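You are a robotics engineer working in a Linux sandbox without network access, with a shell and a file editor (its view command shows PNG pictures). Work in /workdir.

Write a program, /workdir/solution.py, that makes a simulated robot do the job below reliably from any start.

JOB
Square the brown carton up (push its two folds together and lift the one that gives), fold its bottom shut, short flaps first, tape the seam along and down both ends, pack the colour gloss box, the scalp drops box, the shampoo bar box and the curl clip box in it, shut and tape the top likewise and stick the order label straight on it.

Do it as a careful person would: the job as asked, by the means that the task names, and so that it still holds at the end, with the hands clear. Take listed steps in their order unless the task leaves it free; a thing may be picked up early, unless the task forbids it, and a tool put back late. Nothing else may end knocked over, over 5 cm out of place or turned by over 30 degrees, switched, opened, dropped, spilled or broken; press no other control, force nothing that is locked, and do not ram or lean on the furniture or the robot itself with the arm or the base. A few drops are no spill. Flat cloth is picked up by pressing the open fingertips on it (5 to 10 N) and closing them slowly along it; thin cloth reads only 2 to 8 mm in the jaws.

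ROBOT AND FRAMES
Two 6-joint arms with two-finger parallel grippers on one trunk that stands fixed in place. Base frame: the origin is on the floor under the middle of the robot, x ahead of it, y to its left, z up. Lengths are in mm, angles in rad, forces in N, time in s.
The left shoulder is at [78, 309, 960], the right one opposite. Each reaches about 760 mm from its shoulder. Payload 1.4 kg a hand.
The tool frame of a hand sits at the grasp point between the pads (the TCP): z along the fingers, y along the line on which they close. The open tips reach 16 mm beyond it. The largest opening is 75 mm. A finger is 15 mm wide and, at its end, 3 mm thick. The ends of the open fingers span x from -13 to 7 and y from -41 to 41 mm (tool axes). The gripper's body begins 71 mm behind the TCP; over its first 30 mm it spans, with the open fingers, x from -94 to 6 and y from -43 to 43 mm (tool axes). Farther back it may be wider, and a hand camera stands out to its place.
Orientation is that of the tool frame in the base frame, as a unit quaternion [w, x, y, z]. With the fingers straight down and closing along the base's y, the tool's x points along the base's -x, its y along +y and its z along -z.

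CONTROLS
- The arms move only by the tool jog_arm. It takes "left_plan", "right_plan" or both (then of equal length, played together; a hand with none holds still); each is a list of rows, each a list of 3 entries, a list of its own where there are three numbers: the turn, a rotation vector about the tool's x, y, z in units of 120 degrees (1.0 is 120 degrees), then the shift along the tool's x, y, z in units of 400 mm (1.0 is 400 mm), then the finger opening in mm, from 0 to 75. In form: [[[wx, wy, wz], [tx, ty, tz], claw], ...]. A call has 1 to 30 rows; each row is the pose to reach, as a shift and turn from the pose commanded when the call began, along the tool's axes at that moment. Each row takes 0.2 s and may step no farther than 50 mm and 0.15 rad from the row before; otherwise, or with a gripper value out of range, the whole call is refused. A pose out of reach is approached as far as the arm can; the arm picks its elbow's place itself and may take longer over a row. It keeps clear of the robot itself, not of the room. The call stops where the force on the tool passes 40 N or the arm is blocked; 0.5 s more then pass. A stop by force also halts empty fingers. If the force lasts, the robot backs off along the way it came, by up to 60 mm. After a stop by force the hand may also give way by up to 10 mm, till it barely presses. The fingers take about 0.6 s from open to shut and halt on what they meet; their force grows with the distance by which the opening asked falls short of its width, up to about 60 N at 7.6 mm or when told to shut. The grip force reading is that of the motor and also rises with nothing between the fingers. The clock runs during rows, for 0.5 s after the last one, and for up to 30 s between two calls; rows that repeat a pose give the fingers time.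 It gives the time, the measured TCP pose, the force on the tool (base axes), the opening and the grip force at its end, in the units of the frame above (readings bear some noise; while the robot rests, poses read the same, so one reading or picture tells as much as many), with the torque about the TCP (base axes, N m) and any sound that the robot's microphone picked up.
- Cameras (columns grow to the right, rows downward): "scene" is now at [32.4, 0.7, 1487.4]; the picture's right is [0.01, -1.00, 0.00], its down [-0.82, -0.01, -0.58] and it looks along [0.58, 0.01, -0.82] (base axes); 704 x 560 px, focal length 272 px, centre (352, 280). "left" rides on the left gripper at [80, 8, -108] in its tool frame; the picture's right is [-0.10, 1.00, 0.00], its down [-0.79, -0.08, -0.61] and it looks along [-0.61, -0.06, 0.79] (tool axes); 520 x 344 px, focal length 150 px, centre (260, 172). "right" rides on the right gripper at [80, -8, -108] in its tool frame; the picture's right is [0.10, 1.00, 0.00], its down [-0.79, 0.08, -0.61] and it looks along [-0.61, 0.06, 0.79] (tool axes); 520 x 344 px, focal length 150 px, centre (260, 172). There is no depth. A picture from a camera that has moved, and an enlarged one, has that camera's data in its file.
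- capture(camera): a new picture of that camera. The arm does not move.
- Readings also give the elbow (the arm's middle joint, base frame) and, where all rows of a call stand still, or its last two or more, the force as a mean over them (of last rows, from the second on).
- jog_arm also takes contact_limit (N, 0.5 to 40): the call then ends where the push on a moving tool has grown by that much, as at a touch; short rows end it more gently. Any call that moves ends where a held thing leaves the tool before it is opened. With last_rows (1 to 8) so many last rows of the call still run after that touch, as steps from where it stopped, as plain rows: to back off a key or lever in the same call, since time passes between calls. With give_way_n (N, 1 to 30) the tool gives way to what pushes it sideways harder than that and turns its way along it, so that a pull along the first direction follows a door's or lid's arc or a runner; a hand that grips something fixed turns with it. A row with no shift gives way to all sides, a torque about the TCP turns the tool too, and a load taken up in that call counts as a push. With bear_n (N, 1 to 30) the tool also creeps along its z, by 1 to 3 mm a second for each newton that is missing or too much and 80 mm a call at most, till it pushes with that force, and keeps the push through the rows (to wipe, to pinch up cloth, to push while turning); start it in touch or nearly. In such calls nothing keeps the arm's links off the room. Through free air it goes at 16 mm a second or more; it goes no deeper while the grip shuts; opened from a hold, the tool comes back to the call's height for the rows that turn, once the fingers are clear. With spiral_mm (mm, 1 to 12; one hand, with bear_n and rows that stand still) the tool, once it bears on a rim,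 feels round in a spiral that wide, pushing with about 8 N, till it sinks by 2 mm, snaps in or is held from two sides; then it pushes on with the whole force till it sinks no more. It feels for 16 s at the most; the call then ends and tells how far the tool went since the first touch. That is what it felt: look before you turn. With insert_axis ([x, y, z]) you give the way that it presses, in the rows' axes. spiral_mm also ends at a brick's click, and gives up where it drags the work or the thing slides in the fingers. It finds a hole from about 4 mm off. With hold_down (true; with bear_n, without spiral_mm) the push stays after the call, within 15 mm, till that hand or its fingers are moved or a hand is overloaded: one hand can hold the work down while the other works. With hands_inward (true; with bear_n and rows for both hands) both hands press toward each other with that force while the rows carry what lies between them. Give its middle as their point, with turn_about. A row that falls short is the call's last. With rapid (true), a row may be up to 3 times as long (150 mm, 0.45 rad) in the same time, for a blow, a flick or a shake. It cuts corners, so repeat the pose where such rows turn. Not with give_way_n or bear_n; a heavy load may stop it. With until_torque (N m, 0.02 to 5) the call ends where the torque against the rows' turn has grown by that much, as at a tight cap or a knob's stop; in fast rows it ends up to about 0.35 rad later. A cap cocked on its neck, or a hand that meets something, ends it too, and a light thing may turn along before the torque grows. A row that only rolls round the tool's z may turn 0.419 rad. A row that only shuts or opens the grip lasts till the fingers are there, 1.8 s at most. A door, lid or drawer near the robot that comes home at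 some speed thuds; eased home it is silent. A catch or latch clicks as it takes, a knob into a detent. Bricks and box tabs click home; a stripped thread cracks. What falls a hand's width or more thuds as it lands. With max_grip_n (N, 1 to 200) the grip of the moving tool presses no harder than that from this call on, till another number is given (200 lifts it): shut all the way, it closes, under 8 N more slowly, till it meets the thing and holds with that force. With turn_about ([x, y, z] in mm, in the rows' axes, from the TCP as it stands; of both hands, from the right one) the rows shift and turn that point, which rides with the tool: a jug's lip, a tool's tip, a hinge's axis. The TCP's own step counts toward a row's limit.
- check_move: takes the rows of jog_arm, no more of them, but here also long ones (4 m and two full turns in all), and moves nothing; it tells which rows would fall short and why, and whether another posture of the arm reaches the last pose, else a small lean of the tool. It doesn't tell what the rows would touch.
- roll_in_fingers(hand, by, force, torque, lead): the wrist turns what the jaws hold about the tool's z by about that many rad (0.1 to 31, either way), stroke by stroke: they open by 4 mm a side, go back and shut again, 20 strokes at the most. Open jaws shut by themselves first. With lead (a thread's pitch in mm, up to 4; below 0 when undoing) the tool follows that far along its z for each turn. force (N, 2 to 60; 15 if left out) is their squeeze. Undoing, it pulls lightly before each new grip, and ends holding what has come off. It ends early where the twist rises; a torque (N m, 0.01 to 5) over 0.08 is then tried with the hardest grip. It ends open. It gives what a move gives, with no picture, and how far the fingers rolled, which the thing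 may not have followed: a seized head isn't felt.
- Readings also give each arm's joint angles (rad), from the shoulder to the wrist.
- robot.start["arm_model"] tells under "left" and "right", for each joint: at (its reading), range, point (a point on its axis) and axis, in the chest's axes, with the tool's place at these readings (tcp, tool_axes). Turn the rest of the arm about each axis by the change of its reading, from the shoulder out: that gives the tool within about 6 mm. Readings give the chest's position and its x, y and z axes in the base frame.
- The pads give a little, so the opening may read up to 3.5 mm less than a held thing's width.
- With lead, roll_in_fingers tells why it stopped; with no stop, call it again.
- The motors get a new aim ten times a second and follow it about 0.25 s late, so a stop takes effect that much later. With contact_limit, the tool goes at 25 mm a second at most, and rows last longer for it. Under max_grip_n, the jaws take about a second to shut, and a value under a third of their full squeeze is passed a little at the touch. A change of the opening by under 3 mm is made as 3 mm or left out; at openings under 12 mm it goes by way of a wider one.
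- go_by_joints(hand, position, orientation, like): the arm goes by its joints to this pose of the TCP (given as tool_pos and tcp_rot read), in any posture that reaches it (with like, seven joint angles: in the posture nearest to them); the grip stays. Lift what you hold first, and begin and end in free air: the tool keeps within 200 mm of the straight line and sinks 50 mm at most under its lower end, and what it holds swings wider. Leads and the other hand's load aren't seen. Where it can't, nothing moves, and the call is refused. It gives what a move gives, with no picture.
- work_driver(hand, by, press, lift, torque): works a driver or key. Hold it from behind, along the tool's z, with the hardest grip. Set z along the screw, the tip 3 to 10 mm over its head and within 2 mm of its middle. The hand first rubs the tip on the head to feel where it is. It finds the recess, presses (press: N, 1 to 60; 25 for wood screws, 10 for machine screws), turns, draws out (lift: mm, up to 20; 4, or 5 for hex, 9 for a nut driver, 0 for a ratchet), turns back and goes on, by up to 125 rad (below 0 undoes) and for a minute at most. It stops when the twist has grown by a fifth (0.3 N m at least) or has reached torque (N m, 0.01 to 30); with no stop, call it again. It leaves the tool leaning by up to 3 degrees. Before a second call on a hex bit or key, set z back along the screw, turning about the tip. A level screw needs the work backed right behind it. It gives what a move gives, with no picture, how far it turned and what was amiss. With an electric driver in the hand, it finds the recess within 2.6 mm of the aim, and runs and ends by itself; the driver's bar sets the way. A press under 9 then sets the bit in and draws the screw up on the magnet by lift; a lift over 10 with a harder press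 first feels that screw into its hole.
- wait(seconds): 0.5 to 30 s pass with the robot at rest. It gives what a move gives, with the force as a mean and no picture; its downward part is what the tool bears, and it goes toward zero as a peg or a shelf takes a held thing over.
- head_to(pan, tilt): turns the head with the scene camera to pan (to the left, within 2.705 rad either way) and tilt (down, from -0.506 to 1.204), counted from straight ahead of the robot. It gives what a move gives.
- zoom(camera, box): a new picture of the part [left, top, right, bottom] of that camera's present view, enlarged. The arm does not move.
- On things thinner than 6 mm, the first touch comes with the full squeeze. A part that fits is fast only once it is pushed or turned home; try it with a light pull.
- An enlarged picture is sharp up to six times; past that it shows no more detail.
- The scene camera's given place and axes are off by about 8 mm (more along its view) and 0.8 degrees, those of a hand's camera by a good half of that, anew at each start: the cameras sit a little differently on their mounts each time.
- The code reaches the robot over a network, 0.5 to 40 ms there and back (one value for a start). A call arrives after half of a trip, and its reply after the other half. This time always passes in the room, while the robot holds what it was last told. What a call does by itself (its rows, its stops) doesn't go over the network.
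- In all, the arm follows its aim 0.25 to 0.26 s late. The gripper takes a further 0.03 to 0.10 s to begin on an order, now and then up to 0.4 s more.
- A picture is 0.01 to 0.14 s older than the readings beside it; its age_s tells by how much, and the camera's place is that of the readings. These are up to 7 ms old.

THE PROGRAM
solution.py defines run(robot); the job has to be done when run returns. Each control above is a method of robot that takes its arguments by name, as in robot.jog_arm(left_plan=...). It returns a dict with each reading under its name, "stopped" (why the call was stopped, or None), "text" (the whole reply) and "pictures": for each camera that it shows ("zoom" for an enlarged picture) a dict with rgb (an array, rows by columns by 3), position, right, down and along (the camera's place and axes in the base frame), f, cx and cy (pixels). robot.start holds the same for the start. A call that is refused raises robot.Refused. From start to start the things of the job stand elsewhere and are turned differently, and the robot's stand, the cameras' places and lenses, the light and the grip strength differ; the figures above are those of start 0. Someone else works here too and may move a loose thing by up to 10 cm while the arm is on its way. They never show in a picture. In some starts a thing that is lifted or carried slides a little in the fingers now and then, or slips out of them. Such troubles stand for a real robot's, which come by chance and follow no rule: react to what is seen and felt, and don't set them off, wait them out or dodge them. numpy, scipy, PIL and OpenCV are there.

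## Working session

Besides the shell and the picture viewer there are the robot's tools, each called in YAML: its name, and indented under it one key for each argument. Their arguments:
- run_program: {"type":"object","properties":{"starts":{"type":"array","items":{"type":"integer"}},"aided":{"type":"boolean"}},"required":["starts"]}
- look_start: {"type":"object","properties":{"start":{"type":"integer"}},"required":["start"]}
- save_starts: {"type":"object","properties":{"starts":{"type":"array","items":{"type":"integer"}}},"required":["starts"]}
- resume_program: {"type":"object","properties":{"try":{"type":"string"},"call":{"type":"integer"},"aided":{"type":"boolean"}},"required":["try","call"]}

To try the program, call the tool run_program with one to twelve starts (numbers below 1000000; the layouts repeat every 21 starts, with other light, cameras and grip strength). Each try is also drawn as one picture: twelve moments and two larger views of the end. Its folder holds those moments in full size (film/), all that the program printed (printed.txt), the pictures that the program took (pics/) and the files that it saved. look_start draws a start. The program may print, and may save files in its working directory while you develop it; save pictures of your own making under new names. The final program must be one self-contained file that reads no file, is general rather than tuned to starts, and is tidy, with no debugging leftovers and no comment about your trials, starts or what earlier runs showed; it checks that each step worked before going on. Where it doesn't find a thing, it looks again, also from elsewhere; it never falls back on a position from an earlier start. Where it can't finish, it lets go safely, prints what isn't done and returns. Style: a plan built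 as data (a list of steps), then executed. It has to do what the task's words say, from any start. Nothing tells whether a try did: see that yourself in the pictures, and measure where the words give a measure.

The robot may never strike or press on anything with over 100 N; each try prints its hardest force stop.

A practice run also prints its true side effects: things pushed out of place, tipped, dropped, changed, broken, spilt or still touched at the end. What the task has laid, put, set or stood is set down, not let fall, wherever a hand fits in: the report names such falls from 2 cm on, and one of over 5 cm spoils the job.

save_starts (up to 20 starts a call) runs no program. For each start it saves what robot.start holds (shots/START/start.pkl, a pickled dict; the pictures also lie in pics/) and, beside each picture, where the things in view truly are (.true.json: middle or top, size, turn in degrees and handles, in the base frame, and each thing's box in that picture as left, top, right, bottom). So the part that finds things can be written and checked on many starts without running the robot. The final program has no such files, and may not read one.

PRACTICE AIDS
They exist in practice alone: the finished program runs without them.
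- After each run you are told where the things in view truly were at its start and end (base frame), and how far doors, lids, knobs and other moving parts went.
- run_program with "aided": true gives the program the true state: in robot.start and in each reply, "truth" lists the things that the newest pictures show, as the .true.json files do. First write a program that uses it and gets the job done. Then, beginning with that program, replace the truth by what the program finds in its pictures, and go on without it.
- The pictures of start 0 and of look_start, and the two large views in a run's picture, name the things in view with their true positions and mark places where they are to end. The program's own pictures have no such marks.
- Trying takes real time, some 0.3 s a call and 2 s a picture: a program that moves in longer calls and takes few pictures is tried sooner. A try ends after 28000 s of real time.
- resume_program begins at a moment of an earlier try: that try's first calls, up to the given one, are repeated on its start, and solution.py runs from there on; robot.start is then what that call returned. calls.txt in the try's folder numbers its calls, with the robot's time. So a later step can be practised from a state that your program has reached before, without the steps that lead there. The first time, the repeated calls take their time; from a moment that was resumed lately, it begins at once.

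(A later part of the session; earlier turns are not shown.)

```bash
cd /workdir && cat src/10_geometry.py src/20_arms.py
```

```text
"""Makes up a flat carton, packs four boxes in it, tapes it shut and labels it.

Lengths are in mm, forces in N, and angles in degrees except those of the joints.
"""
from contextlib import suppress
from dataclasses import dataclass, field, replace
from functools import cached_property, lru_cache
from itertools import combinations, product

import cv2
import numpy as np
from scipy import ndimage, optimize, sparse
from scipy.spatial.transform import Rotation

# ---------------------------------------------------------------- geometry

EX, EY, EZ = np.eye(3)
ZERO = np.zeros(3)


class Failed(Exception):
    """A step did not come out as it should."""


def vec(*values):
    return np.array(values, float)


def norm(v):
    return float(np.linalg.norm(v))


def unit(v):
    return np.asarray(v, float) / norm(v)


def sin(degrees):
    return np.sin(np.radians(degrees))


def cos(degrees):
    return np.cos(np.radians(degrees))


def heading(degrees):
    return vec(cos(degrees), sin(degrees), 0)


def azimuth(v):
    return float(np.degrees(np.arctan2(v[1], v[0])))


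def wrap(degrees, period=360):
    return (degrees + period / 2) % period - period / 2


def level(v):
    return vec(v[0], v[1], 0)


def rot(axis, degrees):
    return Rotation.from_rotvec(unit(axis) * np.radians(degrees)).as_matrix()


def rotvec(R):
    return Rotation.from_matrix(R).as_rotvec()


def turned(v):
    return Rotation.from_rotvec(v).as_matrix()


def frame(z, x=None, y=None):
    """Axes with the given z, and x or y as near to the given one as can be."""
    z = unit(z)
    if x is None:
        x = np.cross(y, z)
    x = unit(x - z * (z @ x))
    return np.column_stack([x, np.cross(z, x), z])


@dataclass
class Solid:
    """A box in space: its middle, its axes as columns, and its size along them."""
    centre: np.ndarray
    axes: np.ndarray
    size: np.ndarray

    def at(self, x, y, z):
        return self.centre + self.axes @ vec(x, y, z)

    @property
    def yaw(self):
        return azimuth(self.axes[:, 0])

    def bears(self, part):
        """A solid given in this one's axes, as it is in space."""
        return replace(part, centre=self.at(*part.centre), axes=self.axes @ part.axes)

    def local(self, other):
        """A solid as it is in this one's axes."""
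        return replace(other, centre=(other.centre - self.centre) @ self.axes, axes=self.axes.T @ other.axes)

    def moved(self, shift, twist=0.0):
        return replace(self, centre=self.centre + shift, axes=rot(EZ, twist) @ self.axes)

    def corners(self):
        return self.centre + np.array(list(product((-0.5, 0.5), repeat=3))) * self.size @ self.axes.T

    def edges(self, eye=None):
        """The two ends of each edge, in its own axes."""
        corners = np.array(list(product((-0.5, 0.5), repeat=3))) * self.size
        return np.array([(corners[i], corners[i | bit]) for bit in (4, 2, 1) for i in range(8) if not i & bit])

    def slabs(self):
        """The normals of its pairs of faces, and their distances from the middle."""
        return self.axes.T, self.size / 2

    def outline(self):
        """Points along the edges, as spheres of no size."""
        points = np.concatenate([np.linspace(a, b, int(norm(b - a) / 20) + 2) for a, b in Solid.edges(self)])
        return np.column_stack([self.centre + points @ self.axes.T, np.zeros(len(points))])

    def hides(self, eye, points):
        normals, halves = self.slabs()
        start, run = normals @ (eye - self.centre), (points - eye) @ normals.T + 1e-9
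        crossings = np.sort([(side * np.maximum(halves - 0.3, 0) - start) / run for side in (-1, 1)], axis=0)
        return crossings[0].max(1).clip(0) < crossings[1].min(1).clip(None, 1)


class Drum(Solid):
    """A cylinder along its z."""

    def edges(self, eye=EX):
        """Its rims, and its two flanks as they show from the eye."""
        local, (radius, _, half) = (eye - self.centre) @ self.axes, self.size / 2
        spread = np.degrees(np.arccos(min(radius / max(norm(local[:2]), 1), 1)))
        flanks = [[radius * heading(azimuth(local) + side * spread) + z * EZ for z in (-half, half)] for side in (-1, 1)]
        return np.array(flanks + [[radius * heading(a + b) + z * EZ for b in (-6, 6)] for a in range(0, 360, 12) for z in (-half, half)])

    def slabs(self):
        normals = np.array([EZ] + [heading(a) for a in range(0, 180, 20)])
        return normals @ self.axes.T, np.r_[self.size[2], np.full(9, 0.98 * self.size[0])] / 2


def place_of(thing):
    return vec(*thing.centre[:2], thing.yaw)


def standing(x, y, floor, yaw, size):
    return Solid(vec(x, y, floor + size[2] / 2), rot(EZ, yaw), vec(*size))


def gaps(spheres, solids):
    """Distance of each sphere (x, y, z, radius) from the nearest of the solids."""
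    centres, axes, sizes = (np.array([getattr(s, k) for s in solids]) for k in ("centre", "axes", "size"))
    d = np.abs((spheres[None, :, :3] - centres[:, None]) @ axes) - sizes[:, None] / 2
    return (np.linalg.norm(np.maximum(d, 0), axis=2) + np.minimum(d.max(2), 0)).min(0) - spheres[:, 3]


def clearance(solids, others):
    return float(gaps(np.vstack([solid.outline() for solid in solids]), others).min())


def best_of(options, checks, enough=np.inf):
    """The best of some (cost, option) pairs, and its ease: the least that its checks give, 1 at most. An option is worth its ease less its cost.

    The checks are drawn one by one, and no more of them once the option cannot win; the first option that is easy enough ends the search.
    """
    best, easy, worth = None, -np.inf, -np.inf
    for cost, option in sorted(options, key=lambda pair: pair[0]):
        if 1 - cost <= worth or easy >= enough:
            break
        ease = 1.0
        for value in checks(option):
            ease = min(ease, value)
            if ease - cost <= worth:
                break
        else:
            best, easy, worth = option, ease, ease - cost
    return best, easy


# ---------------------------------------------------------------- the arms

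SIDE = {"left": 1, "right": -1}
OTHER = {"left": "right", "right": "left"}
DOWN = np.diag([-1.0, 1.0, -1.0])
LOW = vec(-2.583, -1.536, 0.30, -1.536, 0.035, -2.059)
HIGH = vec(3.019, 2.059, 3.054, 1.536, 3.107, 2.059)
STIFFNESS = vec(80, 80, 80, 10, 10, 10)
FRICTION = np.radians([0.42, 1.3, 1.3, 1.4, 1.0, 0.7])
SAG = np.radians([0.04, 0.06, 0.06, 0.5, 0.9, 0.9])
UPPER_ARM, FOREARM, FOREARM_RISE = 264.0, np.hypot(245, 60), np.arctan2(60, 245)
TIP = 16.0
OPEN = 75.0


def shoulder_of(hand):
    return vec(60, 300 * SIDE[hand], 960)


def inverse(hand, p, R):
    """Joint angles for a tool pose; beyond reach the elbow's angle comes out under its limit."""
    s = SIDE[hand]
    z = R[:, 2]
    w = p - 166.3 * z - 44 * R[:, 0] - shoulder_of(hand)
    yaw = np.arctan2(w[1], w[0])
    out, across = vec(np.cos(yaw), np.sin(yaw), 0), vec(-np.sin(yaw), np.cos(yaw), 0)
    pitch = np.arctan2(-z[2], z @ out)
    r, h = np.hypot(w[0], w[1]) - 20 - 74 * np.cos(pitch), w[2] + 74 * np.sin(pitch)
    span = np.hypot(r, h)
    shoulder = np.arctan2(r, h) - np.arccos(np.clip((UPPER_ARM**2 + span**2 - FOREARM**2) / (2 * UPPER_ARM * span), -1, 1))
    fore = FOREARM_RISE - np.arctan2(h - UPPER_ARM * np.cos(shoulder), r - UPPER_ARM * np.sin(shoulder))
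    elbow = fore - shoulder + np.pi / 2 - max(0.0, span - UPPER_ARM - FOREARM) / 100
    x0 = -np.sin(pitch) * out - np.cos(pitch) * EZ
    roll = np.arctan2(-R[:, 1] @ x0, R[:, 0] @ x0)
    return vec(-s * yaw, shoulder, elbow, pitch - fore, np.pi / 2 + s * np.arcsin(np.clip(z @ across, -1, 1)), -s * roll)


def turn_about(axis, angle):
    R, i, j = np.eye(3), (axis + 1) % 3, (axis + 2) % 3
    R[i, i] = R[j, j] = np.cos(angle)
    R[j, i] = np.sin(angle)
    R[i, j] = -R[j, i]
    return R


def chain(hand, q):
    """Tool position and axes, and a point on and the direction of each joint's axis."""
    s = SIDE[hand]
    R0 = turn_about(2, -s * q[0])
    R1 = R0 @ turn_about(1, q[1])
    R2 = R1 @ turn_about(1, q[2] - np.pi / 2)
    R3 = R2 @ turn_about(1, q[3])
    R4 = R3 @ turn_about(2, s * (q[4] - np.pi / 2))
    R5 = R4 @ turn_about(0, -s * q[5])
    base = shoulder_of(hand)
    shoulder = base + 20 * R0[:, 0]
    elbow = shoulder + UPPER_ARM * R1[:, 2]
    wrist = elbow + R2 @ vec(245, 0, 60)
    hub = wrist + 74 * R3[:, 0]
    tcp = hub + R5 @ vec(166.3, 0, -44)
    axes = np.array([-s * EZ, R0[:, 1], R0[:, 1], R0[:, 1], s * R3[:, 2], -s * R4[:, 0]])
    return tcp, np.column_stack([-R5[:, 2], R5[:, 1], R5[:, 0]]), np.array([base, shoulder, elbow, wrist, hub, hub]), axes


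def jacobian(hand, q):
    tcp, _, points, axes = chain(hand, q)
    return np.vstack([np.cross(axes, tcp - points).T / 1000, axes.T])


def droop(hand, q):
    """How far the gears, behind the readings, give way to the arm's own weight."""
    tcp, R, points, axes = chain(hand, q)
    centres = [*(points[1:4] + points[2:5]) / 2, tcp + R @ vec(-40, 0, -110)]
    torque = np.zeros(6)
    for centre, weight, joints in zip(centres, (12.8, 9.8, 4.4, 7.4), (2, 3, 4, 6)):
        torque[:joints] += (axes * np.cross((centre - points) / 1000, -weight * EZ)).sum(1)[:joints]
    return SAG * torque


@dataclass
class Way:
    """A waypoint: TCP position, tool axes, opening, and the force and torque to exert there. None keeps the last."""
    p: np.ndarray = None
    R: np.ndarray = None
    grip: float = None
    force: np.ndarray = None
    torque: np.ndarray = None

    def after(self, last):
        return replace(last, **{k: v for k, v in vars(self).items() if v is not None})

    def toward(self, other, f):
        R = self.R @ Rotation.from_rotvec(rotvec(self.R.T @ other.R) * f).as_matrix()
        return Way(self.p + f * (other.p - self.p), R, other.grip,
                   self.force + f * (other.force - self.force), self.torque + f * (other.torque - self.torque))

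    def moved(self, shift, force=None):
        return replace(self, p=self.p + shift, force=self.force if force is None else force)

    @property
    def tip(self):
        return self.p + TIP * self.R[:, 2]


def tip_at(point, R, grip=0.0, force=ZERO):
    return Way(point - TIP * R[:, 2], R, grip, force, np.cross(TIP * R[:, 2], force) / 1000)


def touching(point, way, R, push=0.0):
    """The shut fingertips on a face, pushing this way into it; a push under 0 is a gap of so many mm."""
    local = way @ R
    corner = vec(4.0 if local[0] > 0 else -9.0, np.copysign(3.0, local[1]), 0)
    return tip_at(point - (corner @ local + max(-push, 0)) * way, R, force=max(push, 0) * way)


@dataclass
class Load:
    """What a hand holds, in tool axes: its weight, its centre of mass and spheres that wrap it."""
    weight: float = 0.0
    centre: np.ndarray = field(default_factory=lambda: ZERO)
    spheres: np.ndarray = field(default_factory=lambda: np.empty((0, 4)))


@lru_cache(maxsize=None)
def hand_spheres(hand, grip):
    """Spheres that wrap the fingers (from the tips on), the gripper and its camera, in tool axes."""
    finger = [(-3, 2, 11, 6), (-3, 3, 0, 8), (-5, 5, -15, 10), (-6, 7, -34, 12), (-24, 7, -38, 11), (-8, 11, -56, 15), (-34, 11, -58, 15), (-60, 9, -63, 12)]
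    fingers = [(x, s * (grip / 2 + y), z, r) for x, y, z, r in finger for s in (1, -1)]
    body = [(x, y, -88, 22) for x in (-76, -44, -12) for y in (-26, 0, 26)]
    motor = [(-44, 0, -125, 36), (-44, 0, -166, 40)]
    camera = [(80, 8 * SIDE[hand], -108, 20), (52, 4 * SIDE[hand], -112, 14), (22, 0, -112, 16)]
    return np.array(fingers + body + motor + camera, float)


class Arm:
    """One arm's true state, and what its soft joints must be told to get where they should be.

    Apart from what they sag, its true joint angles lie by zero off their readings, and the whole arm by shift off its drawing.
    """

    def __init__(self, hand, reading):
        self.hand, self.zero, self.shift = hand, np.zeros(6), ZERO
        self.band = np.array([-FRICTION, FRICTION])
        self.sense = np.zeros(6, int)
        self.load = Load()
        self.goal = Way(None, DOWN, OPEN, ZERO, ZERO)
        self.read(reading)
        self.command = self.reading.copy()
        self.goal = replace(self.goal, p=self.p, R=self.R)

    def read(self, reading):
        self.reading = np.delete(reading[self.hand + "_joint angles"], 2)
        self.width = reading[self.hand + "_width"]
        q = self.reading + self.zero
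        self.q = q + droop(self.hand, q) - SAG * self.effort(self.goal, q)
        self.p, self.R = self.pose(self.q)

    def pose(self, q):
        p, R = chain(self.hand, q)[:2]
        return p + self.shift, R

    def solve(self, way):
        return inverse(self.hand, way.p - self.shift, way.R)

    def within(self, q, room):
        return np.clip(q, LOW + self.zero + room, HIGH + self.zero - room)

    def margin(self, way):
        """How far the joint nearest to a limit is from it at this waypoint."""
        q = self.solve(way) - self.zero
        return float(min((q - LOW).min(), (HIGH - q).min()))

    @property
    def tip(self):
        return self.p + TIP * self.R[:, 2]

    @property
    def tool(self):
        return Solid(self.p, self.R, ZERO)

    def spheres(self, q, grip, loaded=True):
        tcp, R, (_, shoulder, elbow, wrist, _, _), _ = chain(self.hand, q)
        local = np.vstack([hand_spheres(self.hand, round(grip)), (self.load if loaded else Load()).spheres])
        links = [(*(wrist + f * (elbow - wrist)), 48) for f in (0, 0.25, 0.5, 0.75, 1)] + [(*(elbow + shoulder) / 2, 50)]
        return np.vstack([np.column_stack([tcp + local[:, :3] @ R.T, local[:, 3]]), links]) + np.r_[self.shift, 0]

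    def spheres_at(self, way):
        return self.spheres(self.solve(way), way.grip)

    def effort(self, way, q):
        """The joints' torques that bear the load and exert the force wanted."""
        up = self.load.weight * EZ
        return jacobian(self.hand, q).T @ np.r_[way.force + up, way.torque + np.cross(way.R @ self.load.centre / 1000, up)]

    def lead(self, way, q):
        """By how much a command must differ from the true joint angles, were there no friction."""
        return self.effort(way, q) * (1 / STIFFNESS + SAG) - droop(self.hand, q) - self.zero

    def commands(self, ways):
        """Joint commands that lead the waypoints by what friction and force take."""
        at, out = self.q.copy(), []
        for way in ways:
            q = self.solve(way)
            moves = np.abs(q - at) > 0.0015
            self.sense = np.where(moves, np.sign(q - at), self.sense).astype(int)
            at = np.where(moves, q, at)
            friction = np.where(self.sense > 0, self.band[1], np.where(self.sense < 0, self.band[0], 0))
            out.append(np.clip(at + friction + self.lead(way, q), LOW + 0.015, HIGH - 0.015))
        return out

    def learn(self, before):
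        """After a move through free air: take the lag of each joint that slid as its friction."""
        lag = self.command - self.q - self.lead(self.goal, self.q)
        short = (self.solve(self.goal) - self.q) * self.sense > 0
        for j, sense in enumerate(self.sense):
            if sense and (short[j] or abs(self.q[j] - before[j]) > 0.003):
                self.band[int(sense > 0), j] = sense * np.clip(sense * lag[j], 0, 2.2 * FRICTION[j])

    def miss(self):
        return norm(self.p - self.goal.p), np.degrees(norm(rotvec(self.R.T @ self.goal.R)))


def apart(a, b):
    """The gap between two sets of spheres."""
    return float((np.linalg.norm(a[:, None, :3] - b[None, :, :3], axis=2) - a[:, None, 3] - b[None, :, 3]).min())


class Router:
    """Finds a way through free air for one arm, in joint space."""
    STRIDE = 0.06

    def __init__(self, arm, goal, solids, other=None):
        self.arm, self.solids, self.other = arm, solids, other
        self.clear = 28.0
        self.grips = {arm.goal.grip, goal.grip}
        self.start, self.end = arm.solve(arm.goal), arm.solve(goal)
        self.ends = [(s[:, :3], self.gaps(s)) for s in map(self.spheres, (self.start, self.end))]

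    def spheres(self, q):
        return np.vstack([self.arm.spheres(q, grip) for grip in self.grips])

    def gaps(self, spheres):
        gap = gaps(spheres, self.solids)
        if self.other is not None:
            between = np.linalg.norm(spheres[:, None, :3] - self.other[None, :, :3], axis=2) - self.other[None, :, 3]
            gap = np.minimum(gap, between.min(1) - spheres[:, 3])
        return gap

    def free(self, q):
        """Clear of everything; near either end of the way, by as little as the end itself is."""
        spheres = self.spheres(q)
        need = np.min([gap - 4 + 0.15 * np.linalg.norm(spheres[:, :3] - at, axis=1) for at, gap in self.ends], 0)
        return bool((self.gaps(spheres) >= np.minimum(need, self.clear)).all())

    def line(self, a, b):
        n = int(np.abs(b - a).max() / self.STRIDE) + 1
        return [a + (b - a) * k / n for k in range(1, n + 1)]

    def open(self, *nodes):
        return all(self.free(q) for a, b in zip(nodes, nodes[1:]) for q in self.line(a, b))

    def retreats(self, q):
        """Postures that lie a clear stretch up or back from this one."""
        p, R = self.arm.pose(q)
        shifts = [d * r for r in (50, 110, 180) for d in (EZ, -R[:, 2], unit(EZ - R[:, 2]))]
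        postures = (self.arm.within(self.arm.solve(Way(p + shift, R)), 0.1) for shift in shifts)
        return [q] + [r for r in postures if self.open(q, r)]

    def nodes(self):
        if self.open(self.start, self.end):
            return [self.start, self.end]
        firsts, lasts = self.retreats(self.start), self.retreats(self.end)

        def length(vias):
            return np.abs(np.diff([self.start, *vias, self.end], axis=0)).max(1).sum()

        for vias in sorted(product(firsts, lasts), key=length)[:40]:
            if self.open(*vias):
                return [self.start, *vias, self.end]
        rng = np.random.default_rng(0)
        for spread in np.linspace(0.2, 1.0, 250):
            a, b = firsts[rng.integers(len(firsts))], lasts[rng.integers(len(lasts))]
            via = self.arm.within(a + rng.random() * (b - a) + spread * rng.normal(size=6) * vec(0.7, 0.6, 0.6, 0.8, 0.6, 0.4), 0.1)
            if self.free(via) and self.open(a, via, b):
                return [self.start, a, via, b, self.end]
        return None

    def path(self):
        nodes = self.nodes()
        if nodes is None:
            self.clear = 10.0
            nodes = self.nodes()
        return nodes and [q for a, b in zip(nodes, nodes[1:]) if norm(b - a) > 1e-6 for q in self.line(a, b)] + [self.end]


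class Body:
    """Moves the two arms."""

    def __init__(self, robot):
        self.robot = robot
        self.last = robot.start
        self.arms = {hand: Arm(hand, self.last) for hand in SIDE}
        self.left, self.right = self.arms["left"], self.arms["right"]

    def take(self, reply):
        self.last = reply
        for arm in self.arms.values():
            arm.read(reply)
        return reply

    def spheres(self):
        return np.vstack([arm.spheres(arm.q, arm.width, loaded=False) for arm in self.arms.values()])

    def wait(self, seconds):
        self.take(self.robot.wait(seconds=seconds))

    def play(self, rows, **options):
        """Send joint commands with openings, cut up to suit the limits of a row and of a call."""
        def told(h, q):
            return chain(h, q)[:2]

        poses = {h: [told(h, self.arms[h].command) + (None, self.arms[h].command)] for h in rows}
        for row in zip(*rows.values()):
            parts = 1
            for h, (q, _) in zip(rows, row):
                (p, R), (p0, R0) = told(h, q), poses[h][-1][:2]
                parts = max(parts, int(norm(p - p0) / 46) + 1, int(norm(rotvec(R0.T @ R)) / 0.14) + 1)
            for h, (q, grip) in zip(rows, row):
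                poses[h] += [told(h, part) + (grip, part) for part in np.linspace(poses[h][-1][3], q, parts + 1)[1:]]
        done, total = 0, len(poses[next(iter(rows))]) - 1
        while done < total:
            end = done + 1
            while end < min(done + 30, total) and all(np.trace(ps[done][1].T @ ps[end + 1][1]) > -0.5 for ps in poses.values()):
                end += 1
            plans = {}
            for h, ps in poses.items():
                p0, R0 = ps[done][:2]
                plans[h + "_plan"] = [[(rotvec(R0.T @ R) / np.radians(120)).tolist(), (R0.T @ (p - p0) / 400).tolist(), float(grip)]
                                      for p, R, grip, _ in ps[done + 1:end + 1]]
            stopped = self.take(self.robot.jog_arm(**plans, **options))["stopped"]
            for h, ps in poses.items():
                self.arms[h].command = self.arms[h].reading.copy() if stopped else ps[end][3]
            if stopped:
                return False
            done = end
        return True

    def move(self, left=None, right=None, step=35, turn=7, hold=0, exact=0, **options):
        """Straight from waypoint to waypoint, by at most step and turn a row; with exact, set right at the end so many times."""
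        paths = {}
        for h, ways in (("left", left), ("right", right)):
            if ways is not None:
                paths[h] = [self.arms[h].goal]
                for way in ways if isinstance(ways, list) else [ways]:
                    paths[h].append(way.after(paths[h][-1]))
        fine = {h: [] for h in paths}
        for i in range(1, max(map(len, paths.values()))):
            legs = {h: (path[min(i - 1, len(path) - 1)], path[min(i, len(path) - 1)]) for h, path in paths.items()}
            n = max(int(max(norm(b.p - a.p) / step, np.degrees(norm(rotvec(a.R.T @ b.R))) / turn, norm(b.force - a.force) / 3) - 1e-6) + 1
                    for a, b in legs.values())
            for h, (a, b) in legs.items():
                fine[h] += [a.toward(b, k / n) for k in range(1, n + 1)]
        for _ in range(exact + 1):
            before, rows = {h: self.arms[h].q.copy() for h in fine}, {}
            for h, ways in fine.items():
                ways = ways + ways[-1:] * max(hold, 2 if exact else 0)
                rows[h] = list(zip(self.arms[h].commands(ways), (way.grip for way in ways)))
                self.arms[h].goal = ways[-1]
            if not self.play(rows, **options):
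                return False
            if exact:
                for h in fine:
                    self.arms[h].learn(before[h])
            if all(off < 1.5 and turned < 0.7 for off, turned in (self.arms[h].miss() for h in fine)):
                break
            fine = {h: ways[-1:] for h, ways in fine.items()}
        return True

    def follow(self, paths, goals, exact):
        """Along paths in joint space, all ending together."""
        n = max(len(path) for path in paths.values()) * 2 // 3 + 1
        ways = {}
        for h, path in paths.items():
            ways[h] = [Way(*self.arms[h].pose(path[int(np.ceil(len(path) * k / n)) - 1]), goals[h].grip if 3 * k > n else None, ZERO, ZERO)
                       for k in range(1, n)] + [goals[h]]
        free = self.move(**ways, step=46, turn=8)
        for h in paths:
            self.remind(h)
        if not free or any(self.arms[h].miss()[0] > 30 for h in paths):
            raise Failed("an arm was held up on its way")
        if exact:
            self.move(**{h: Way() for h in paths}, exact=exact)

    def remind(self, hand):
        """Give the arm its command as a whole: a row that falls short leaves it aiming elsewhere."""
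        q = self.arms[hand].command
        p, R = chain(hand, q)[:2]
        with suppress(self.robot.Refused):
            self.take(self.robot.go_by_joints(hand=hand, position=p.tolist(), like=np.insert(q, 2, 0).tolist(),
                                              orientation=np.roll(Rotation.from_matrix(R).as_quat(), 1).tolist()))

    def travel(self, solids, exact=0, **goals):
        """Through free air, round the solids and round each other."""
        goals = {h: way.after(replace(self.arms[h].goal, force=ZERO, torque=ZERO)) for h, way in goals.items()}
        now = {h: arm.spheres_at(arm.goal) for h, arm in self.arms.items()}
        if len(goals) == 2:
            paths = {h: Router(self.arms[h], goals[h], solids).path() for h in goals}
            if all(paths.values()):
                spheres = [[self.arms[h].spheres(path[int(f * (len(path) - 1))], goals[h].grip) for h, path in paths.items()]
                           for f in np.linspace(0, 1, 25)]
                between = [apart(*pair) for pair in spheres]
                if min(between) >= min(35, between[0] - 2, between[-1] - 2):
                    return self.follow(paths, goals, exact)
        for order in (list(goals), list(goals)[::-1])[:len(goals)]:
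            there, paths = dict(now), {}
            for h in order:
                paths[h] = Router(self.arms[h], goals[h], solids, there[OTHER[h]]).path()
                there[h] = self.arms[h].spheres_at(goals[h])
            if all(paths.values()):
                for h in order:
                    self.follow({h: paths[h]}, goals, exact)
                return None
        raise Failed("no free way for the arm")

    def eases(self, hand, stations):
        """How comfortably the arm takes these waypoints, each among its solids: 1 with room to spare, 0 at a limit or in touch.

        The fingertips may touch, and the rest of the fingers needs less room than the hand.
        """
        arm = self.arms[hand]
        for way, _ in stations:
            yield arm.margin(way) / 0.3
        for way, solids in stations:
            gap = gaps(arm.spheres_at(way), solids)
            yield min(gap[6:16].min() / 12, gap[16:].min() / 25)
```

```bash
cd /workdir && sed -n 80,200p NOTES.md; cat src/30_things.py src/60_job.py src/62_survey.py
```

```text
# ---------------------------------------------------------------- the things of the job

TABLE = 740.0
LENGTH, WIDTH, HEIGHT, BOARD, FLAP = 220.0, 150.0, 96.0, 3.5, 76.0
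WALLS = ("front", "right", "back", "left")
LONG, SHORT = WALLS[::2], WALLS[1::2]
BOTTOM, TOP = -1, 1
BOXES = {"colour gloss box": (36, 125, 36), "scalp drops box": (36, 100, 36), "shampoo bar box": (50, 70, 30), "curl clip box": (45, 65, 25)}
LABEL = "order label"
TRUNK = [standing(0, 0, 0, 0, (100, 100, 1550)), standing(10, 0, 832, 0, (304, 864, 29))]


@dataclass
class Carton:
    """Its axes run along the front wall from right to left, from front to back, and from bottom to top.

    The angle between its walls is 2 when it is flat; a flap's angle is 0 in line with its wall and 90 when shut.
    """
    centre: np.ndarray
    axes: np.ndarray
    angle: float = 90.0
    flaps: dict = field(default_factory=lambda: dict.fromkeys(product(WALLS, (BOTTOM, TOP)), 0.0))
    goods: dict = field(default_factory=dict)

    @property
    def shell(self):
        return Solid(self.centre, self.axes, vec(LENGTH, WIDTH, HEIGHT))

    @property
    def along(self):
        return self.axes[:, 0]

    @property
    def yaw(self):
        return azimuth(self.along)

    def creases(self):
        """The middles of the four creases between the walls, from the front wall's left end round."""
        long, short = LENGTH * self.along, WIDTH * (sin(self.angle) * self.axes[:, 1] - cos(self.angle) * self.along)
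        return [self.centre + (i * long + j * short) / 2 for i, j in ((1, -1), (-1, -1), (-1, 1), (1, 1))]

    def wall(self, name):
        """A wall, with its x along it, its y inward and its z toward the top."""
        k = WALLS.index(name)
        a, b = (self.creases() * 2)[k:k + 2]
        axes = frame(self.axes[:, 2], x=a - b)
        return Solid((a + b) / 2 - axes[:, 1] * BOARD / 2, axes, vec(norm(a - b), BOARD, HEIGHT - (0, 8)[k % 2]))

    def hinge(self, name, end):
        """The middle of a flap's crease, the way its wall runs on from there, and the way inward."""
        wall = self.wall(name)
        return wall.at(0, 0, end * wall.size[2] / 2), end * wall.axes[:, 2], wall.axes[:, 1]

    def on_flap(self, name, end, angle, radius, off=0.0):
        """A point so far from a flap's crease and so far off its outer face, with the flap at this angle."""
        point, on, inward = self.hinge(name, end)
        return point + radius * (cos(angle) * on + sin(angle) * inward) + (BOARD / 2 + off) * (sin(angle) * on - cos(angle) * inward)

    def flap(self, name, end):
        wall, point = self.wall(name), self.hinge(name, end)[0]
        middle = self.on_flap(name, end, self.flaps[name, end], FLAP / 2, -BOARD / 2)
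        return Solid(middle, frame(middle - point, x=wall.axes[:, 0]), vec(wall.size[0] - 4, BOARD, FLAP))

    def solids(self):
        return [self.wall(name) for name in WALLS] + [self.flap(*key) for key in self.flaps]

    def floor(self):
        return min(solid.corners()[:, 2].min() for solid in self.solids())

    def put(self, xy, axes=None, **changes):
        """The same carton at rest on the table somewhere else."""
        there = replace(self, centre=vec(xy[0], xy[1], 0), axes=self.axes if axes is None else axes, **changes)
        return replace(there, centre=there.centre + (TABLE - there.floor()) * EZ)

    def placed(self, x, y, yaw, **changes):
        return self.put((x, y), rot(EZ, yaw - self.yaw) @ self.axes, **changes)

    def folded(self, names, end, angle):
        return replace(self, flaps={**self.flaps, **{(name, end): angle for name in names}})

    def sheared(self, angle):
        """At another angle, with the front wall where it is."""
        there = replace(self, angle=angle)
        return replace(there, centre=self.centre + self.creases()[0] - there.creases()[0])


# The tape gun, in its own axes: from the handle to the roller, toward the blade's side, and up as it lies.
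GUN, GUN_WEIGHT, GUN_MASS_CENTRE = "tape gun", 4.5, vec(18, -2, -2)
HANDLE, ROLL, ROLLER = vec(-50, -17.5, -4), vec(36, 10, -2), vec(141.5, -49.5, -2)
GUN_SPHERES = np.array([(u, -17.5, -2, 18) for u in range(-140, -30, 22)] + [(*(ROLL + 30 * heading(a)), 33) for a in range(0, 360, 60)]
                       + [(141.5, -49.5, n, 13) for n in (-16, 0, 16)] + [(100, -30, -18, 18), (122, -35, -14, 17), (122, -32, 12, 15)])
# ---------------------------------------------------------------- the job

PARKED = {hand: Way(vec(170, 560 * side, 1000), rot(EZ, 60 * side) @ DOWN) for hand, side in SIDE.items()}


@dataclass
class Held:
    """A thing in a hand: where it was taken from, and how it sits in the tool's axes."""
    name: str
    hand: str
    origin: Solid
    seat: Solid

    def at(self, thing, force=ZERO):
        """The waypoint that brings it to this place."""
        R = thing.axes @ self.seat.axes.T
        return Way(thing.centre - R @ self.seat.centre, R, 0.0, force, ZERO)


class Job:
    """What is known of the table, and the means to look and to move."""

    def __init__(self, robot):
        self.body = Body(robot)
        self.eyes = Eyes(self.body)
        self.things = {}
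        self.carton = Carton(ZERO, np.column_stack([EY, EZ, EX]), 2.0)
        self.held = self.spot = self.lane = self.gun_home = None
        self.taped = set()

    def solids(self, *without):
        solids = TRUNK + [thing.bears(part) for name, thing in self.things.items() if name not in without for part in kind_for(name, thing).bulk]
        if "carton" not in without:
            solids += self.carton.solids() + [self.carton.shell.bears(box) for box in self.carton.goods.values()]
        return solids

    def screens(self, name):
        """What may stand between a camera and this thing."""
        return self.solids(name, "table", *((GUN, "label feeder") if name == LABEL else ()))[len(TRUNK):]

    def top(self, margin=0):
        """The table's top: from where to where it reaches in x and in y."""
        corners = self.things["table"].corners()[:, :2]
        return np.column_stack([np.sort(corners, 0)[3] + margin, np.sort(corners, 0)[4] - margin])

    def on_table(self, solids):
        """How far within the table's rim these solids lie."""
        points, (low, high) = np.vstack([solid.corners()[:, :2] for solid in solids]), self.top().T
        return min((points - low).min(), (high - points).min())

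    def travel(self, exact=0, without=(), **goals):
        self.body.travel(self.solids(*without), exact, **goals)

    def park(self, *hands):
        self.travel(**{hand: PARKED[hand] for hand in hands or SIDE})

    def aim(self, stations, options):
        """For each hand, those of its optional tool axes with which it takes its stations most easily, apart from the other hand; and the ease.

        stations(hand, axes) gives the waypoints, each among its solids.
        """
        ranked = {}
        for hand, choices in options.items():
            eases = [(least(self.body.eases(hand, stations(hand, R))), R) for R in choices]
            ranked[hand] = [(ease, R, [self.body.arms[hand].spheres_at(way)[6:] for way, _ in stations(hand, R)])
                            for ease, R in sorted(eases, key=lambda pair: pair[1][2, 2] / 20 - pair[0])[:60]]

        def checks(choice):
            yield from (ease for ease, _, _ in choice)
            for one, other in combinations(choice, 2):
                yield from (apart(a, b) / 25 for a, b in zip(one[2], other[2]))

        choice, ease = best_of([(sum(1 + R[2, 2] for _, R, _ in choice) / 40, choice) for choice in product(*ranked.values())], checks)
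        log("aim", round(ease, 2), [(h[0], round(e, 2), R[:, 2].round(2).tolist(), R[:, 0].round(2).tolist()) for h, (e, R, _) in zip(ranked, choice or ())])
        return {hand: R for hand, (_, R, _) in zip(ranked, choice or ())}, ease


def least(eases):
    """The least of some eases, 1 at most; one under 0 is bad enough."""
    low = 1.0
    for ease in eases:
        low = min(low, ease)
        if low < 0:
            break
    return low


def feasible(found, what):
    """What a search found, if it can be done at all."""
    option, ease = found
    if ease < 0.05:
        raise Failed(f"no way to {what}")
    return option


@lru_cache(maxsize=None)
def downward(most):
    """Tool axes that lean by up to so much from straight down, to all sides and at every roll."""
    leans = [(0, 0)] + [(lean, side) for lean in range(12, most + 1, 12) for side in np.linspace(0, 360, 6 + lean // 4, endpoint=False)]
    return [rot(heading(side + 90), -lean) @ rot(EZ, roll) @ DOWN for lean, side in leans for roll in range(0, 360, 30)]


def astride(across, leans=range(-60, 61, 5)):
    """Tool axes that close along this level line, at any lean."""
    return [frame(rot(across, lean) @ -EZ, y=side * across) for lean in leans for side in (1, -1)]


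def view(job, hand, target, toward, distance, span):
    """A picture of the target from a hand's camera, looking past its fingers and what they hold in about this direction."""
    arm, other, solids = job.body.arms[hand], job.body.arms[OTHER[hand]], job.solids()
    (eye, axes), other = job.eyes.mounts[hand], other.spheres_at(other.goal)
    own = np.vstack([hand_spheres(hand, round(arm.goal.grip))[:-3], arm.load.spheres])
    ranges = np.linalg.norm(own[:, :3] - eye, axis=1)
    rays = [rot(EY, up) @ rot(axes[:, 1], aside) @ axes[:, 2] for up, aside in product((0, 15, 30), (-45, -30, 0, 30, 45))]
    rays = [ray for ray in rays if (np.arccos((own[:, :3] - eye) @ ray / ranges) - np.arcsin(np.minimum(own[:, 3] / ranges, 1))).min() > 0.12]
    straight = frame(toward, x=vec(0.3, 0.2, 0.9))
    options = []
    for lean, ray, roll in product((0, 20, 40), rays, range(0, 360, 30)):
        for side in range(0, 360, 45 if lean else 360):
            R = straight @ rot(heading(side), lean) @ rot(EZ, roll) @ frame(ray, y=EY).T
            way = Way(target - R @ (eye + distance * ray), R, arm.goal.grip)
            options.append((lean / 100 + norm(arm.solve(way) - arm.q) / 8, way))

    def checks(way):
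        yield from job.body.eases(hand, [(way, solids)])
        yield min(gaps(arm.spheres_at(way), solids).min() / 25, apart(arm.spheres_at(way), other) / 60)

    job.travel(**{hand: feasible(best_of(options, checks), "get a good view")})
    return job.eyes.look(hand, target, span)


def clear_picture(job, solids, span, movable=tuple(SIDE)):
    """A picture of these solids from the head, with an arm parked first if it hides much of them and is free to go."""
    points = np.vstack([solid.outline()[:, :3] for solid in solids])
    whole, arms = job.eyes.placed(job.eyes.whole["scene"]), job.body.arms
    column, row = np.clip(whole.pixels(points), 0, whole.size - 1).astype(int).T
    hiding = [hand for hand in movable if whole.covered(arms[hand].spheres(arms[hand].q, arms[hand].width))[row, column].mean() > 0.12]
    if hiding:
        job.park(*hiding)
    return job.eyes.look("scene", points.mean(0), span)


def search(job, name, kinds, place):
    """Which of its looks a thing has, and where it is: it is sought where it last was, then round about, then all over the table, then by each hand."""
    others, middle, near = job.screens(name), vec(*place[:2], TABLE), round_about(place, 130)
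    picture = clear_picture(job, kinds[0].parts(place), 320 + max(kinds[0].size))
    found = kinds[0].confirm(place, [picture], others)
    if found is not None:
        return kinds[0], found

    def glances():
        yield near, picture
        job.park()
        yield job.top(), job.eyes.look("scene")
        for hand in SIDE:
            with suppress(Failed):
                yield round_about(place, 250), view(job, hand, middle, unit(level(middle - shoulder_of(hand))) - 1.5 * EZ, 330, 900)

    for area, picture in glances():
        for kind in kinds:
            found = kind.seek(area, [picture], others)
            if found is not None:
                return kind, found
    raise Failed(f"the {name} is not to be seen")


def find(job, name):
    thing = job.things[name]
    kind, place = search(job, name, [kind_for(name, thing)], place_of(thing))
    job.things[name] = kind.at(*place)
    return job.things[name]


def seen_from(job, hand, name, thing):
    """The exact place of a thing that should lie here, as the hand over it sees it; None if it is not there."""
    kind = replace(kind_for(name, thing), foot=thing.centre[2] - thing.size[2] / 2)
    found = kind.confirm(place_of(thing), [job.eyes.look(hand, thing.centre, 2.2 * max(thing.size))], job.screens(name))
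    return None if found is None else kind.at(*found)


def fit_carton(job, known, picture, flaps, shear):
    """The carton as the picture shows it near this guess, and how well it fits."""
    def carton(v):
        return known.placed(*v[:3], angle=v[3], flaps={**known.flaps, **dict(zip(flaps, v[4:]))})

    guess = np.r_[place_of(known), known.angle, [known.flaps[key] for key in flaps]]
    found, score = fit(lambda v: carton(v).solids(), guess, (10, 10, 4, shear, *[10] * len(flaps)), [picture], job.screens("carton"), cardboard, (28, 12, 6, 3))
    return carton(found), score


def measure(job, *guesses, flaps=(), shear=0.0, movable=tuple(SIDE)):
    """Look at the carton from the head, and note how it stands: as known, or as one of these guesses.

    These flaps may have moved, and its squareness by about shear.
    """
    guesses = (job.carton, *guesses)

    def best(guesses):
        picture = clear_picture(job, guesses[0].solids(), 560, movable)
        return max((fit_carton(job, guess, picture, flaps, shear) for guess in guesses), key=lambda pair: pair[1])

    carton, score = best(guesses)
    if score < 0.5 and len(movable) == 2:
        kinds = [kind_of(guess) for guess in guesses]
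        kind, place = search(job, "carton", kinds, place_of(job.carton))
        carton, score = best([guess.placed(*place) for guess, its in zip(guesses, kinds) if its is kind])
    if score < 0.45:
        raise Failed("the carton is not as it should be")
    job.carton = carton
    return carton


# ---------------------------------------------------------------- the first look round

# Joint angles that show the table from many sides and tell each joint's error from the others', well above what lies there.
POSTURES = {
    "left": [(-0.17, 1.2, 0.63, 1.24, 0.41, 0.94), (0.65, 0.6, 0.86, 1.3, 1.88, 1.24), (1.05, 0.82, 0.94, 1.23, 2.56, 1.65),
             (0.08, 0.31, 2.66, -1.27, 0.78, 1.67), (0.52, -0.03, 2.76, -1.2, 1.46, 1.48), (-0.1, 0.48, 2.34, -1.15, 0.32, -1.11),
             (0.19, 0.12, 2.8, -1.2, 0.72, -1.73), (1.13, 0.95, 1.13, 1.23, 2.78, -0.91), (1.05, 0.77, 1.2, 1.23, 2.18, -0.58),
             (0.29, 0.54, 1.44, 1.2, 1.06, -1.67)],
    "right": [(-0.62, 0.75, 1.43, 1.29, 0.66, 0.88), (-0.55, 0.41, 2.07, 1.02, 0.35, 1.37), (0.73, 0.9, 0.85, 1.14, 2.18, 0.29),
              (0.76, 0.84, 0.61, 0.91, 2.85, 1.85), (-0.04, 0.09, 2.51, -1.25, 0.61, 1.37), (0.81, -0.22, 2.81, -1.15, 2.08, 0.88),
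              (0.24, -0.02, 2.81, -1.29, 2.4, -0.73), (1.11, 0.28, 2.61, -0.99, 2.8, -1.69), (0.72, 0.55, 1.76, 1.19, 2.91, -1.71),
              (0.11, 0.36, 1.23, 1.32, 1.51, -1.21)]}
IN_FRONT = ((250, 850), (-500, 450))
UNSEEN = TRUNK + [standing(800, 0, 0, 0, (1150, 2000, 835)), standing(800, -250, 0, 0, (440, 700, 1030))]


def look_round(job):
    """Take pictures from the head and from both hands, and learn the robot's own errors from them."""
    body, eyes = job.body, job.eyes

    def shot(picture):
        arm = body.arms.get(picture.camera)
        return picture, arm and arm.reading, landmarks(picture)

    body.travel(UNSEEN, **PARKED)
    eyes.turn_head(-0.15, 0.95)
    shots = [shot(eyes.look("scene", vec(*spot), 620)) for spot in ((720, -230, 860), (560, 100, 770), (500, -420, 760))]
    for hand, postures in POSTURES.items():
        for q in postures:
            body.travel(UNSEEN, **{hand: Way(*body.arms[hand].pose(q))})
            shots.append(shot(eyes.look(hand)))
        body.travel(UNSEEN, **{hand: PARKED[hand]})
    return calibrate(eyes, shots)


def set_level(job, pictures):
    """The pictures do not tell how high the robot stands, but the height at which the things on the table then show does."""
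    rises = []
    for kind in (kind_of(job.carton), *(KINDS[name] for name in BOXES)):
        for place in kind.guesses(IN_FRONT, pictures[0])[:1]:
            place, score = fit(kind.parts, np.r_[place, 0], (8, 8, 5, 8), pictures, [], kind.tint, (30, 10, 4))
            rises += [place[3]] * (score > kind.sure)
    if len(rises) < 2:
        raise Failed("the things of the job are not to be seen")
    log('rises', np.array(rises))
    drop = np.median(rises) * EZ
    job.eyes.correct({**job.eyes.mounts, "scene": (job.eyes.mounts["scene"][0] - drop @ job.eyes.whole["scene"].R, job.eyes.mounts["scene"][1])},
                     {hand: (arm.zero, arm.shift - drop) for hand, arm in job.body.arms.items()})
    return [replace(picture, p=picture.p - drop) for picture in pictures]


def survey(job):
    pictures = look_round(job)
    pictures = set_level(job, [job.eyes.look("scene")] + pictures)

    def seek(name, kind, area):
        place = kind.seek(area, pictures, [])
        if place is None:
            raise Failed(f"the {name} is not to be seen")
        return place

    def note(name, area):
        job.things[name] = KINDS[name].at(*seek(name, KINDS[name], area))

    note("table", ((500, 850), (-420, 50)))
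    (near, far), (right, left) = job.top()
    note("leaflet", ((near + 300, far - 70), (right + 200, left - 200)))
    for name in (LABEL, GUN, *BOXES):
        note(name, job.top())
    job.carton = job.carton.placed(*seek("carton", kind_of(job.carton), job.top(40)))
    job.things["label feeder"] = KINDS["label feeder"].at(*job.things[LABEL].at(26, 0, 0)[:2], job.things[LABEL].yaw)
```

```bash
cd /workdir && cat src/64_carry.py
```

```text
# ---------------------------------------------------------------- taking, carrying and dragging

@dataclass(eq=False)
class Hold:
    """The tool's place and axes in a thing's own axes, the thing's width there, and by how much the jaws open wider."""
    p: np.ndarray
    R: np.ndarray
    width: float
    spare: float

    def on(self, thing, share=1.0):
        return Way(thing.at(*self.p), thing.axes @ self.R, min(self.width + share * self.spare, OPEN), ZERO, ZERO)


def on_handle(lean, side, back=0):
    return Hold(HANDLE - back * EX, frame(sin(lean) * EX - cos(lean) * EZ, y=side * EY), 22, 44)


def holds_of(name, size):
    """The ways to take a thing from above, each with its cost."""
    if name == GUN:
        return [(abs(lean) / 400 + back / 100, on_handle(lean, side, back)) for lean, side, back in product(range(-20, 41, 10), (1, -1), (0, 25))]
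    holds = []
    for shift, lean, side in product((0, -0.15, 0.15, -0.3, 0.3), (0, -10, 10, -20, 20, -32, 32, -45, 45, -56, 56), (1, -1)):
        R = frame(rot(EX, lean) @ -EZ, y=side * EX)
        holds.append((abs(shift) / 3 + abs(lean) / 600, Hold(vec(0, shift * size[1], size[2] / 2 - 17) - TIP * R[:, 2], R, size[0], 24)))
    return holds


def load_of(name, seat):
    if name == GUN:
        return Load(GUN_WEIGHT, seat.at(*GUN_MASS_CENTRE), np.array([(*seat.at(*sphere[:3]), sphere[3]) for sphere in GUN_SPHERES]))
    return Load(0.6, seat.centre, np.array([(*seat.at(0, f * seat.size[1], 0), 0.62 * seat.size[0]) for f in (-0.35, 0, 0.35)]))


def rise_from(job, thing):
    """How far a thing must rise to be clear of what is round it."""
    inside = norm(level(thing.centre - job.carton.centre)) < WIDTH / 2
    return job.carton.centre[2] + HEIGHT / 2 + FLAP + 14 - thing.corners()[:, 2].min() if inside else 55.0


def hold_eases(job, name, thing, hand, hold, share):
    """How easily a hand takes or leaves a thing at this place, with the jaws so far open."""
    way, solids = hold.on(thing, share), job.solids(name)
    yield from job.body.eases(hand, [(way.moved(f * rise_from(job, thing) * EZ), solids) for f in (0, 1, 0.3, 0.6)])
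    yield gaps(job.body.arms[hand].spheres_at(way)[:6], job.solids(name, "table")).min() / 4 + 0.6


def best_carry(job, name, thing, goals, hands=tuple(SIDE), enough=np.inf):
    """The hand, the hold and the goal, of these (cost, goal) pairs, with which the thing is most easily carried; and the ease."""
    picks = [(cost, hand, hold, least(hold_eases(job, name, thing, hand, hold, 1))) for hand in hands for cost, hold in holds_of(name, thing.size)]

    def checks(option):
        hand, hold, goal, ease = option
        yield ease
        yield from hold_eases(job, name, goal, hand, hold, 0.4)

    options = [(cost + more, (hand, hold, goal, ease)) for cost, hand, hold, ease in picks if ease > 0 for more, goal in goals]
    option, ease = best_of(options, checks, enough)
    return option and option[:3], ease


def either_way(box, leans=(0,)):
    """The box either way round, and tipped a little to either side, each with its cost."""
    return [(abs(lean) / 200, replace(box, axes=box.axes @ rot(EY, lean) @ rot(EZ, turn), centre=box.centre + abs(sin(lean)) * box.size[0] / 2 * EZ))
            for lean in leans for turn in (0, 180)]


def take(job, name, hand, hold):
    body, arm, known = job.body, job.body.arms[hand], job.things[name]
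    job.travel(exact=1, **{hand: hold.on(known).moved(55 * EZ)})
    thing = seen_from(job, hand, name, known)
    if thing is None:
        raise Failed(f"the {name} is no longer where it was")
    body.move(**{hand: hold.on(thing).moved(26 * EZ)}, step=15, exact=1)
    body.move(**{hand: hold.on(thing)}, step=10, exact=2, tag='down')
    if arm.miss()[0] > 8:
        raise Failed(f"the fingers do not get round the {name}")
    body.move(**{hand: Way(grip=0.0)}, hold=9, max_grip_n=200 if name == GUN else 14, tag='shut')
    if abs(arm.width - hold.width + 1) > 4:
        raise Failed(f"the {name} is not in the fingers")
    job.held = Held(name, hand, thing, arm.tool.local(thing))
    arm.load = load_of(name, job.held.seat)
    del job.things[name]
    body.move(**{hand: arm.goal.moved(60 * EZ)}, step=12, hold=1, tag='lift')
    check_held(job)


def check_held(job):
    if job.body.arms[job.held.hand].width < 3:
        raise Failed(f"the {job.held.name} has slipped out")


def reseat(job):
    """See how the thing now sits in the fingers: it may have slid or turned between them."""
    check_held(job)
    held, arm = job.held, job.body.arms[job.held.hand]
    kind = kind_for(held.name, held.seat)
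    picture = job.eyes.look(held.hand)

    def seat(v):
        return Solid(v[:3], turned(v[3:]), ZERO).bears(held.seat)

    v, score = fit(lambda v: [arm.tool.bears(seat(v)).bears(part) for part in kind.shown], np.zeros(6), (5, 1, 5, 0.01, 0.07, 0.01),
                   [picture], [], kind.tint, (16, 7, 3))
    log('   reseat', v[:3], np.degrees(v[3:]), round(score, 2)); seat_truth(job, seat(v))
    if score > 0.6:
        held.seat = seat(v)
        arm.load = load_of(held.name, held.seat)


def put(job, goal):
    body, held, rise = job.body, job.held, rise_from(job, goal)
    hand, arm = held.hand, job.body.arms[held.hand]
    job.travel(exact=1, **{hand: held.at(goal).moved(rise * EZ)})
    reseat(job)
    way = held.at(goal)
    for height in np.arange(rise, 30, -55):
        body.move(**{hand: way.moved(height * EZ)}, step=12, exact=1, tag='lower')
    body.move(**{hand: way.moved(6 * EZ)}, step=10, exact=2, tag='low')
    check_held(job)
    if arm.miss()[0] > 12:
        raise Failed(f"the {held.name} does not get down to its place")
    arm.load = Load()
    body.move(**{hand: way.moved(ZERO, -1.5 * EZ)}, step=3, hold=2, tag='set')
    free = replace(way, grip=min(arm.width + (40 if held.name == GUN else 12), OPEN))
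    body.move(**{hand: free}, hold=2, max_grip_n=200)
    job.held, job.things[held.name] = None, goal
    body.move(**{hand: free.moved(25 * EZ)}, step=8, exact=1, tag='free')
    body.move(**{hand: free.moved(rise * EZ)}, step=15)


def carry(job, name, hand, hold, goal):
    log('carry', name, hand, hold.p, hold.R[:, 2].round(2).tolist(), place_of(job.things[name]), '->', place_of(goal))
    take(job, name, hand, hold)
    put(job, goal)


def plan_drag(job, name, courses):
    among = job.solids(), job.solids(name)
    return job.aim(lambda h, R: [(tip_at(courses[h][k], R), among[k]) for k in (0, -1)], dict.fromkeys(courses, downward(48)))


def drag(job, name, courses):
    """Drag a thing over the table with a fingertip of one or both hands pressed on it, through each hand's points."""
    body, R = job.body, feasible(plan_drag(job, name, courses), f"drag the {name}")
    job.travel(**{h: tip_at(points[0] + 35 * EZ, R[h]) for h, points in courses.items()})
    body.move(**{h: tip_at(points[0] + 8 * EZ, R[h]) for h, points in courses.items()}, exact=2)
    body.move(**{h: tip_at(points[0], R[h], force=-6 * EZ) for h, points in courses.items()}, hold=1, tag='press')
    body.move(**{h: [tip_at(b, R[h], force=2.5 * unit(b - a + 1e-6) - 6 * EZ) for a, b in zip(points, points[1:])] for h, points in courses.items()},
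              step=6, hold=1, tag='slid')
    body.move(**{h: [tip_at(points[-1], R[h]), tip_at(points[-1] + 40 * EZ, R[h])] for h, points in courses.items()})


def grid(*ranges):
    return [vec(*values) for values in product(*(np.arange(*limits) for limits in ranges))]


def draw_near(job, name):
    """Drag a box that neither hand can take to where one can."""
    box, others = job.things[name], job.solids(name, "table")

    def checks(shift):
        yield job.on_table([box.moved(shift)]) / 15
        yield clearance([box.moved(f * shift) for f in (0.3, 0.6, 1)], others) / 8
        yield best_carry(job, name, box.moved(shift), [(0, box.moved(shift))], enough=1)[1]

    shifts = [far * heading(way) for far in (50, 80, 110, 140) for way in range(100, 261, 16)]
    shift = feasible(best_of([(norm(shift) / 400, shift) for shift in shifts], checks, 1), f"get at the {name}")
    points = [box.at(0, 0, box.size[2] / 2) + f * shift for f in (0, 1)]
    log('draw near', name, box.centre, shift)
    drag(job, name, {max(SIDE, key=lambda h: plan_drag(job, name, {h: points})[1]): points})
    job.things[name] = box.moved(shift)


def plan_aside(job, name):
    """The carry that takes a box to a free place left of the carton's work, within easy reach of the left hand; and its ease."""
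    (near, _), (_, left) = job.top()
    box, others, goals = job.things[name], job.solids(name, "table"), []
    for x, y, turn in grid((near + 40, 640, 25), (job.lane + 20, left - 20, 25), (-20, 21, 20)):
        out = vec(x, y, 0) - level(shoulder_of("left"))
        spot = standing(x, y, TABLE, azimuth(out) - 90 + turn, box.size)
        if job.on_table([spot]) > 10 and spot.corners()[:, 1].min() > job.lane and (room := clearance([spot], others)) > 26:
            cost = max(abs(norm(out) - 390) - 70, 0) / 300 + abs(turn) / 200 + min(room, 80) / 600 + (left - y) / 1500
            goals += [(cost, way) for _, way in either_way(spot)]
    return best_carry(job, name, box, goals, enough=0.9)


def set_aside(job, name):
    for _ in range(3):
        how, ease = plan_aside(job, name)
        if ease > 0.25:
            return carry(job, name, *how)
        draw_near(job, name)
        find(job, name)
    raise Failed(f"no way to set the {name} aside")


def make_room(job):
    """Choose where the carton is to be worked on, and set the boxes that lie in its way aside."""
    fixed = job.solids("carton", "table", *BOXES)
    wanted = vec(max(job.top()[0, 0] + 85, 420), -150)

    def checks(xy):
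        yield (gaps(np.array([(*xy, z, 0) for z in (760, 820, 900)]), fixed).min() - 140) / 30

    spots = grid((job.top()[0, 0] + 85, wanted[0] + 1, 5), (-250, -50, 10))
    job.spot = feasible(best_of([(norm(xy - wanted) / 300, xy) for xy in spots], checks), "stand the carton on the table")
    job.lane = max(job.spot[1] + 190, job.carton.creases()[0][1] + 100)
    log('spot', job.spot, 'lane', job.lane)
    for name in BOXES:
        find(job, name)
    while strays := [name for name in BOXES if job.things[name].corners()[:, 1].min() < job.lane - 12]:
        name = max(strays, key=lambda name: plan_aside(job, name)[1] - job.things[name].centre[0] / 5000)
        set_aside(job, name)
        find(job, name)
```

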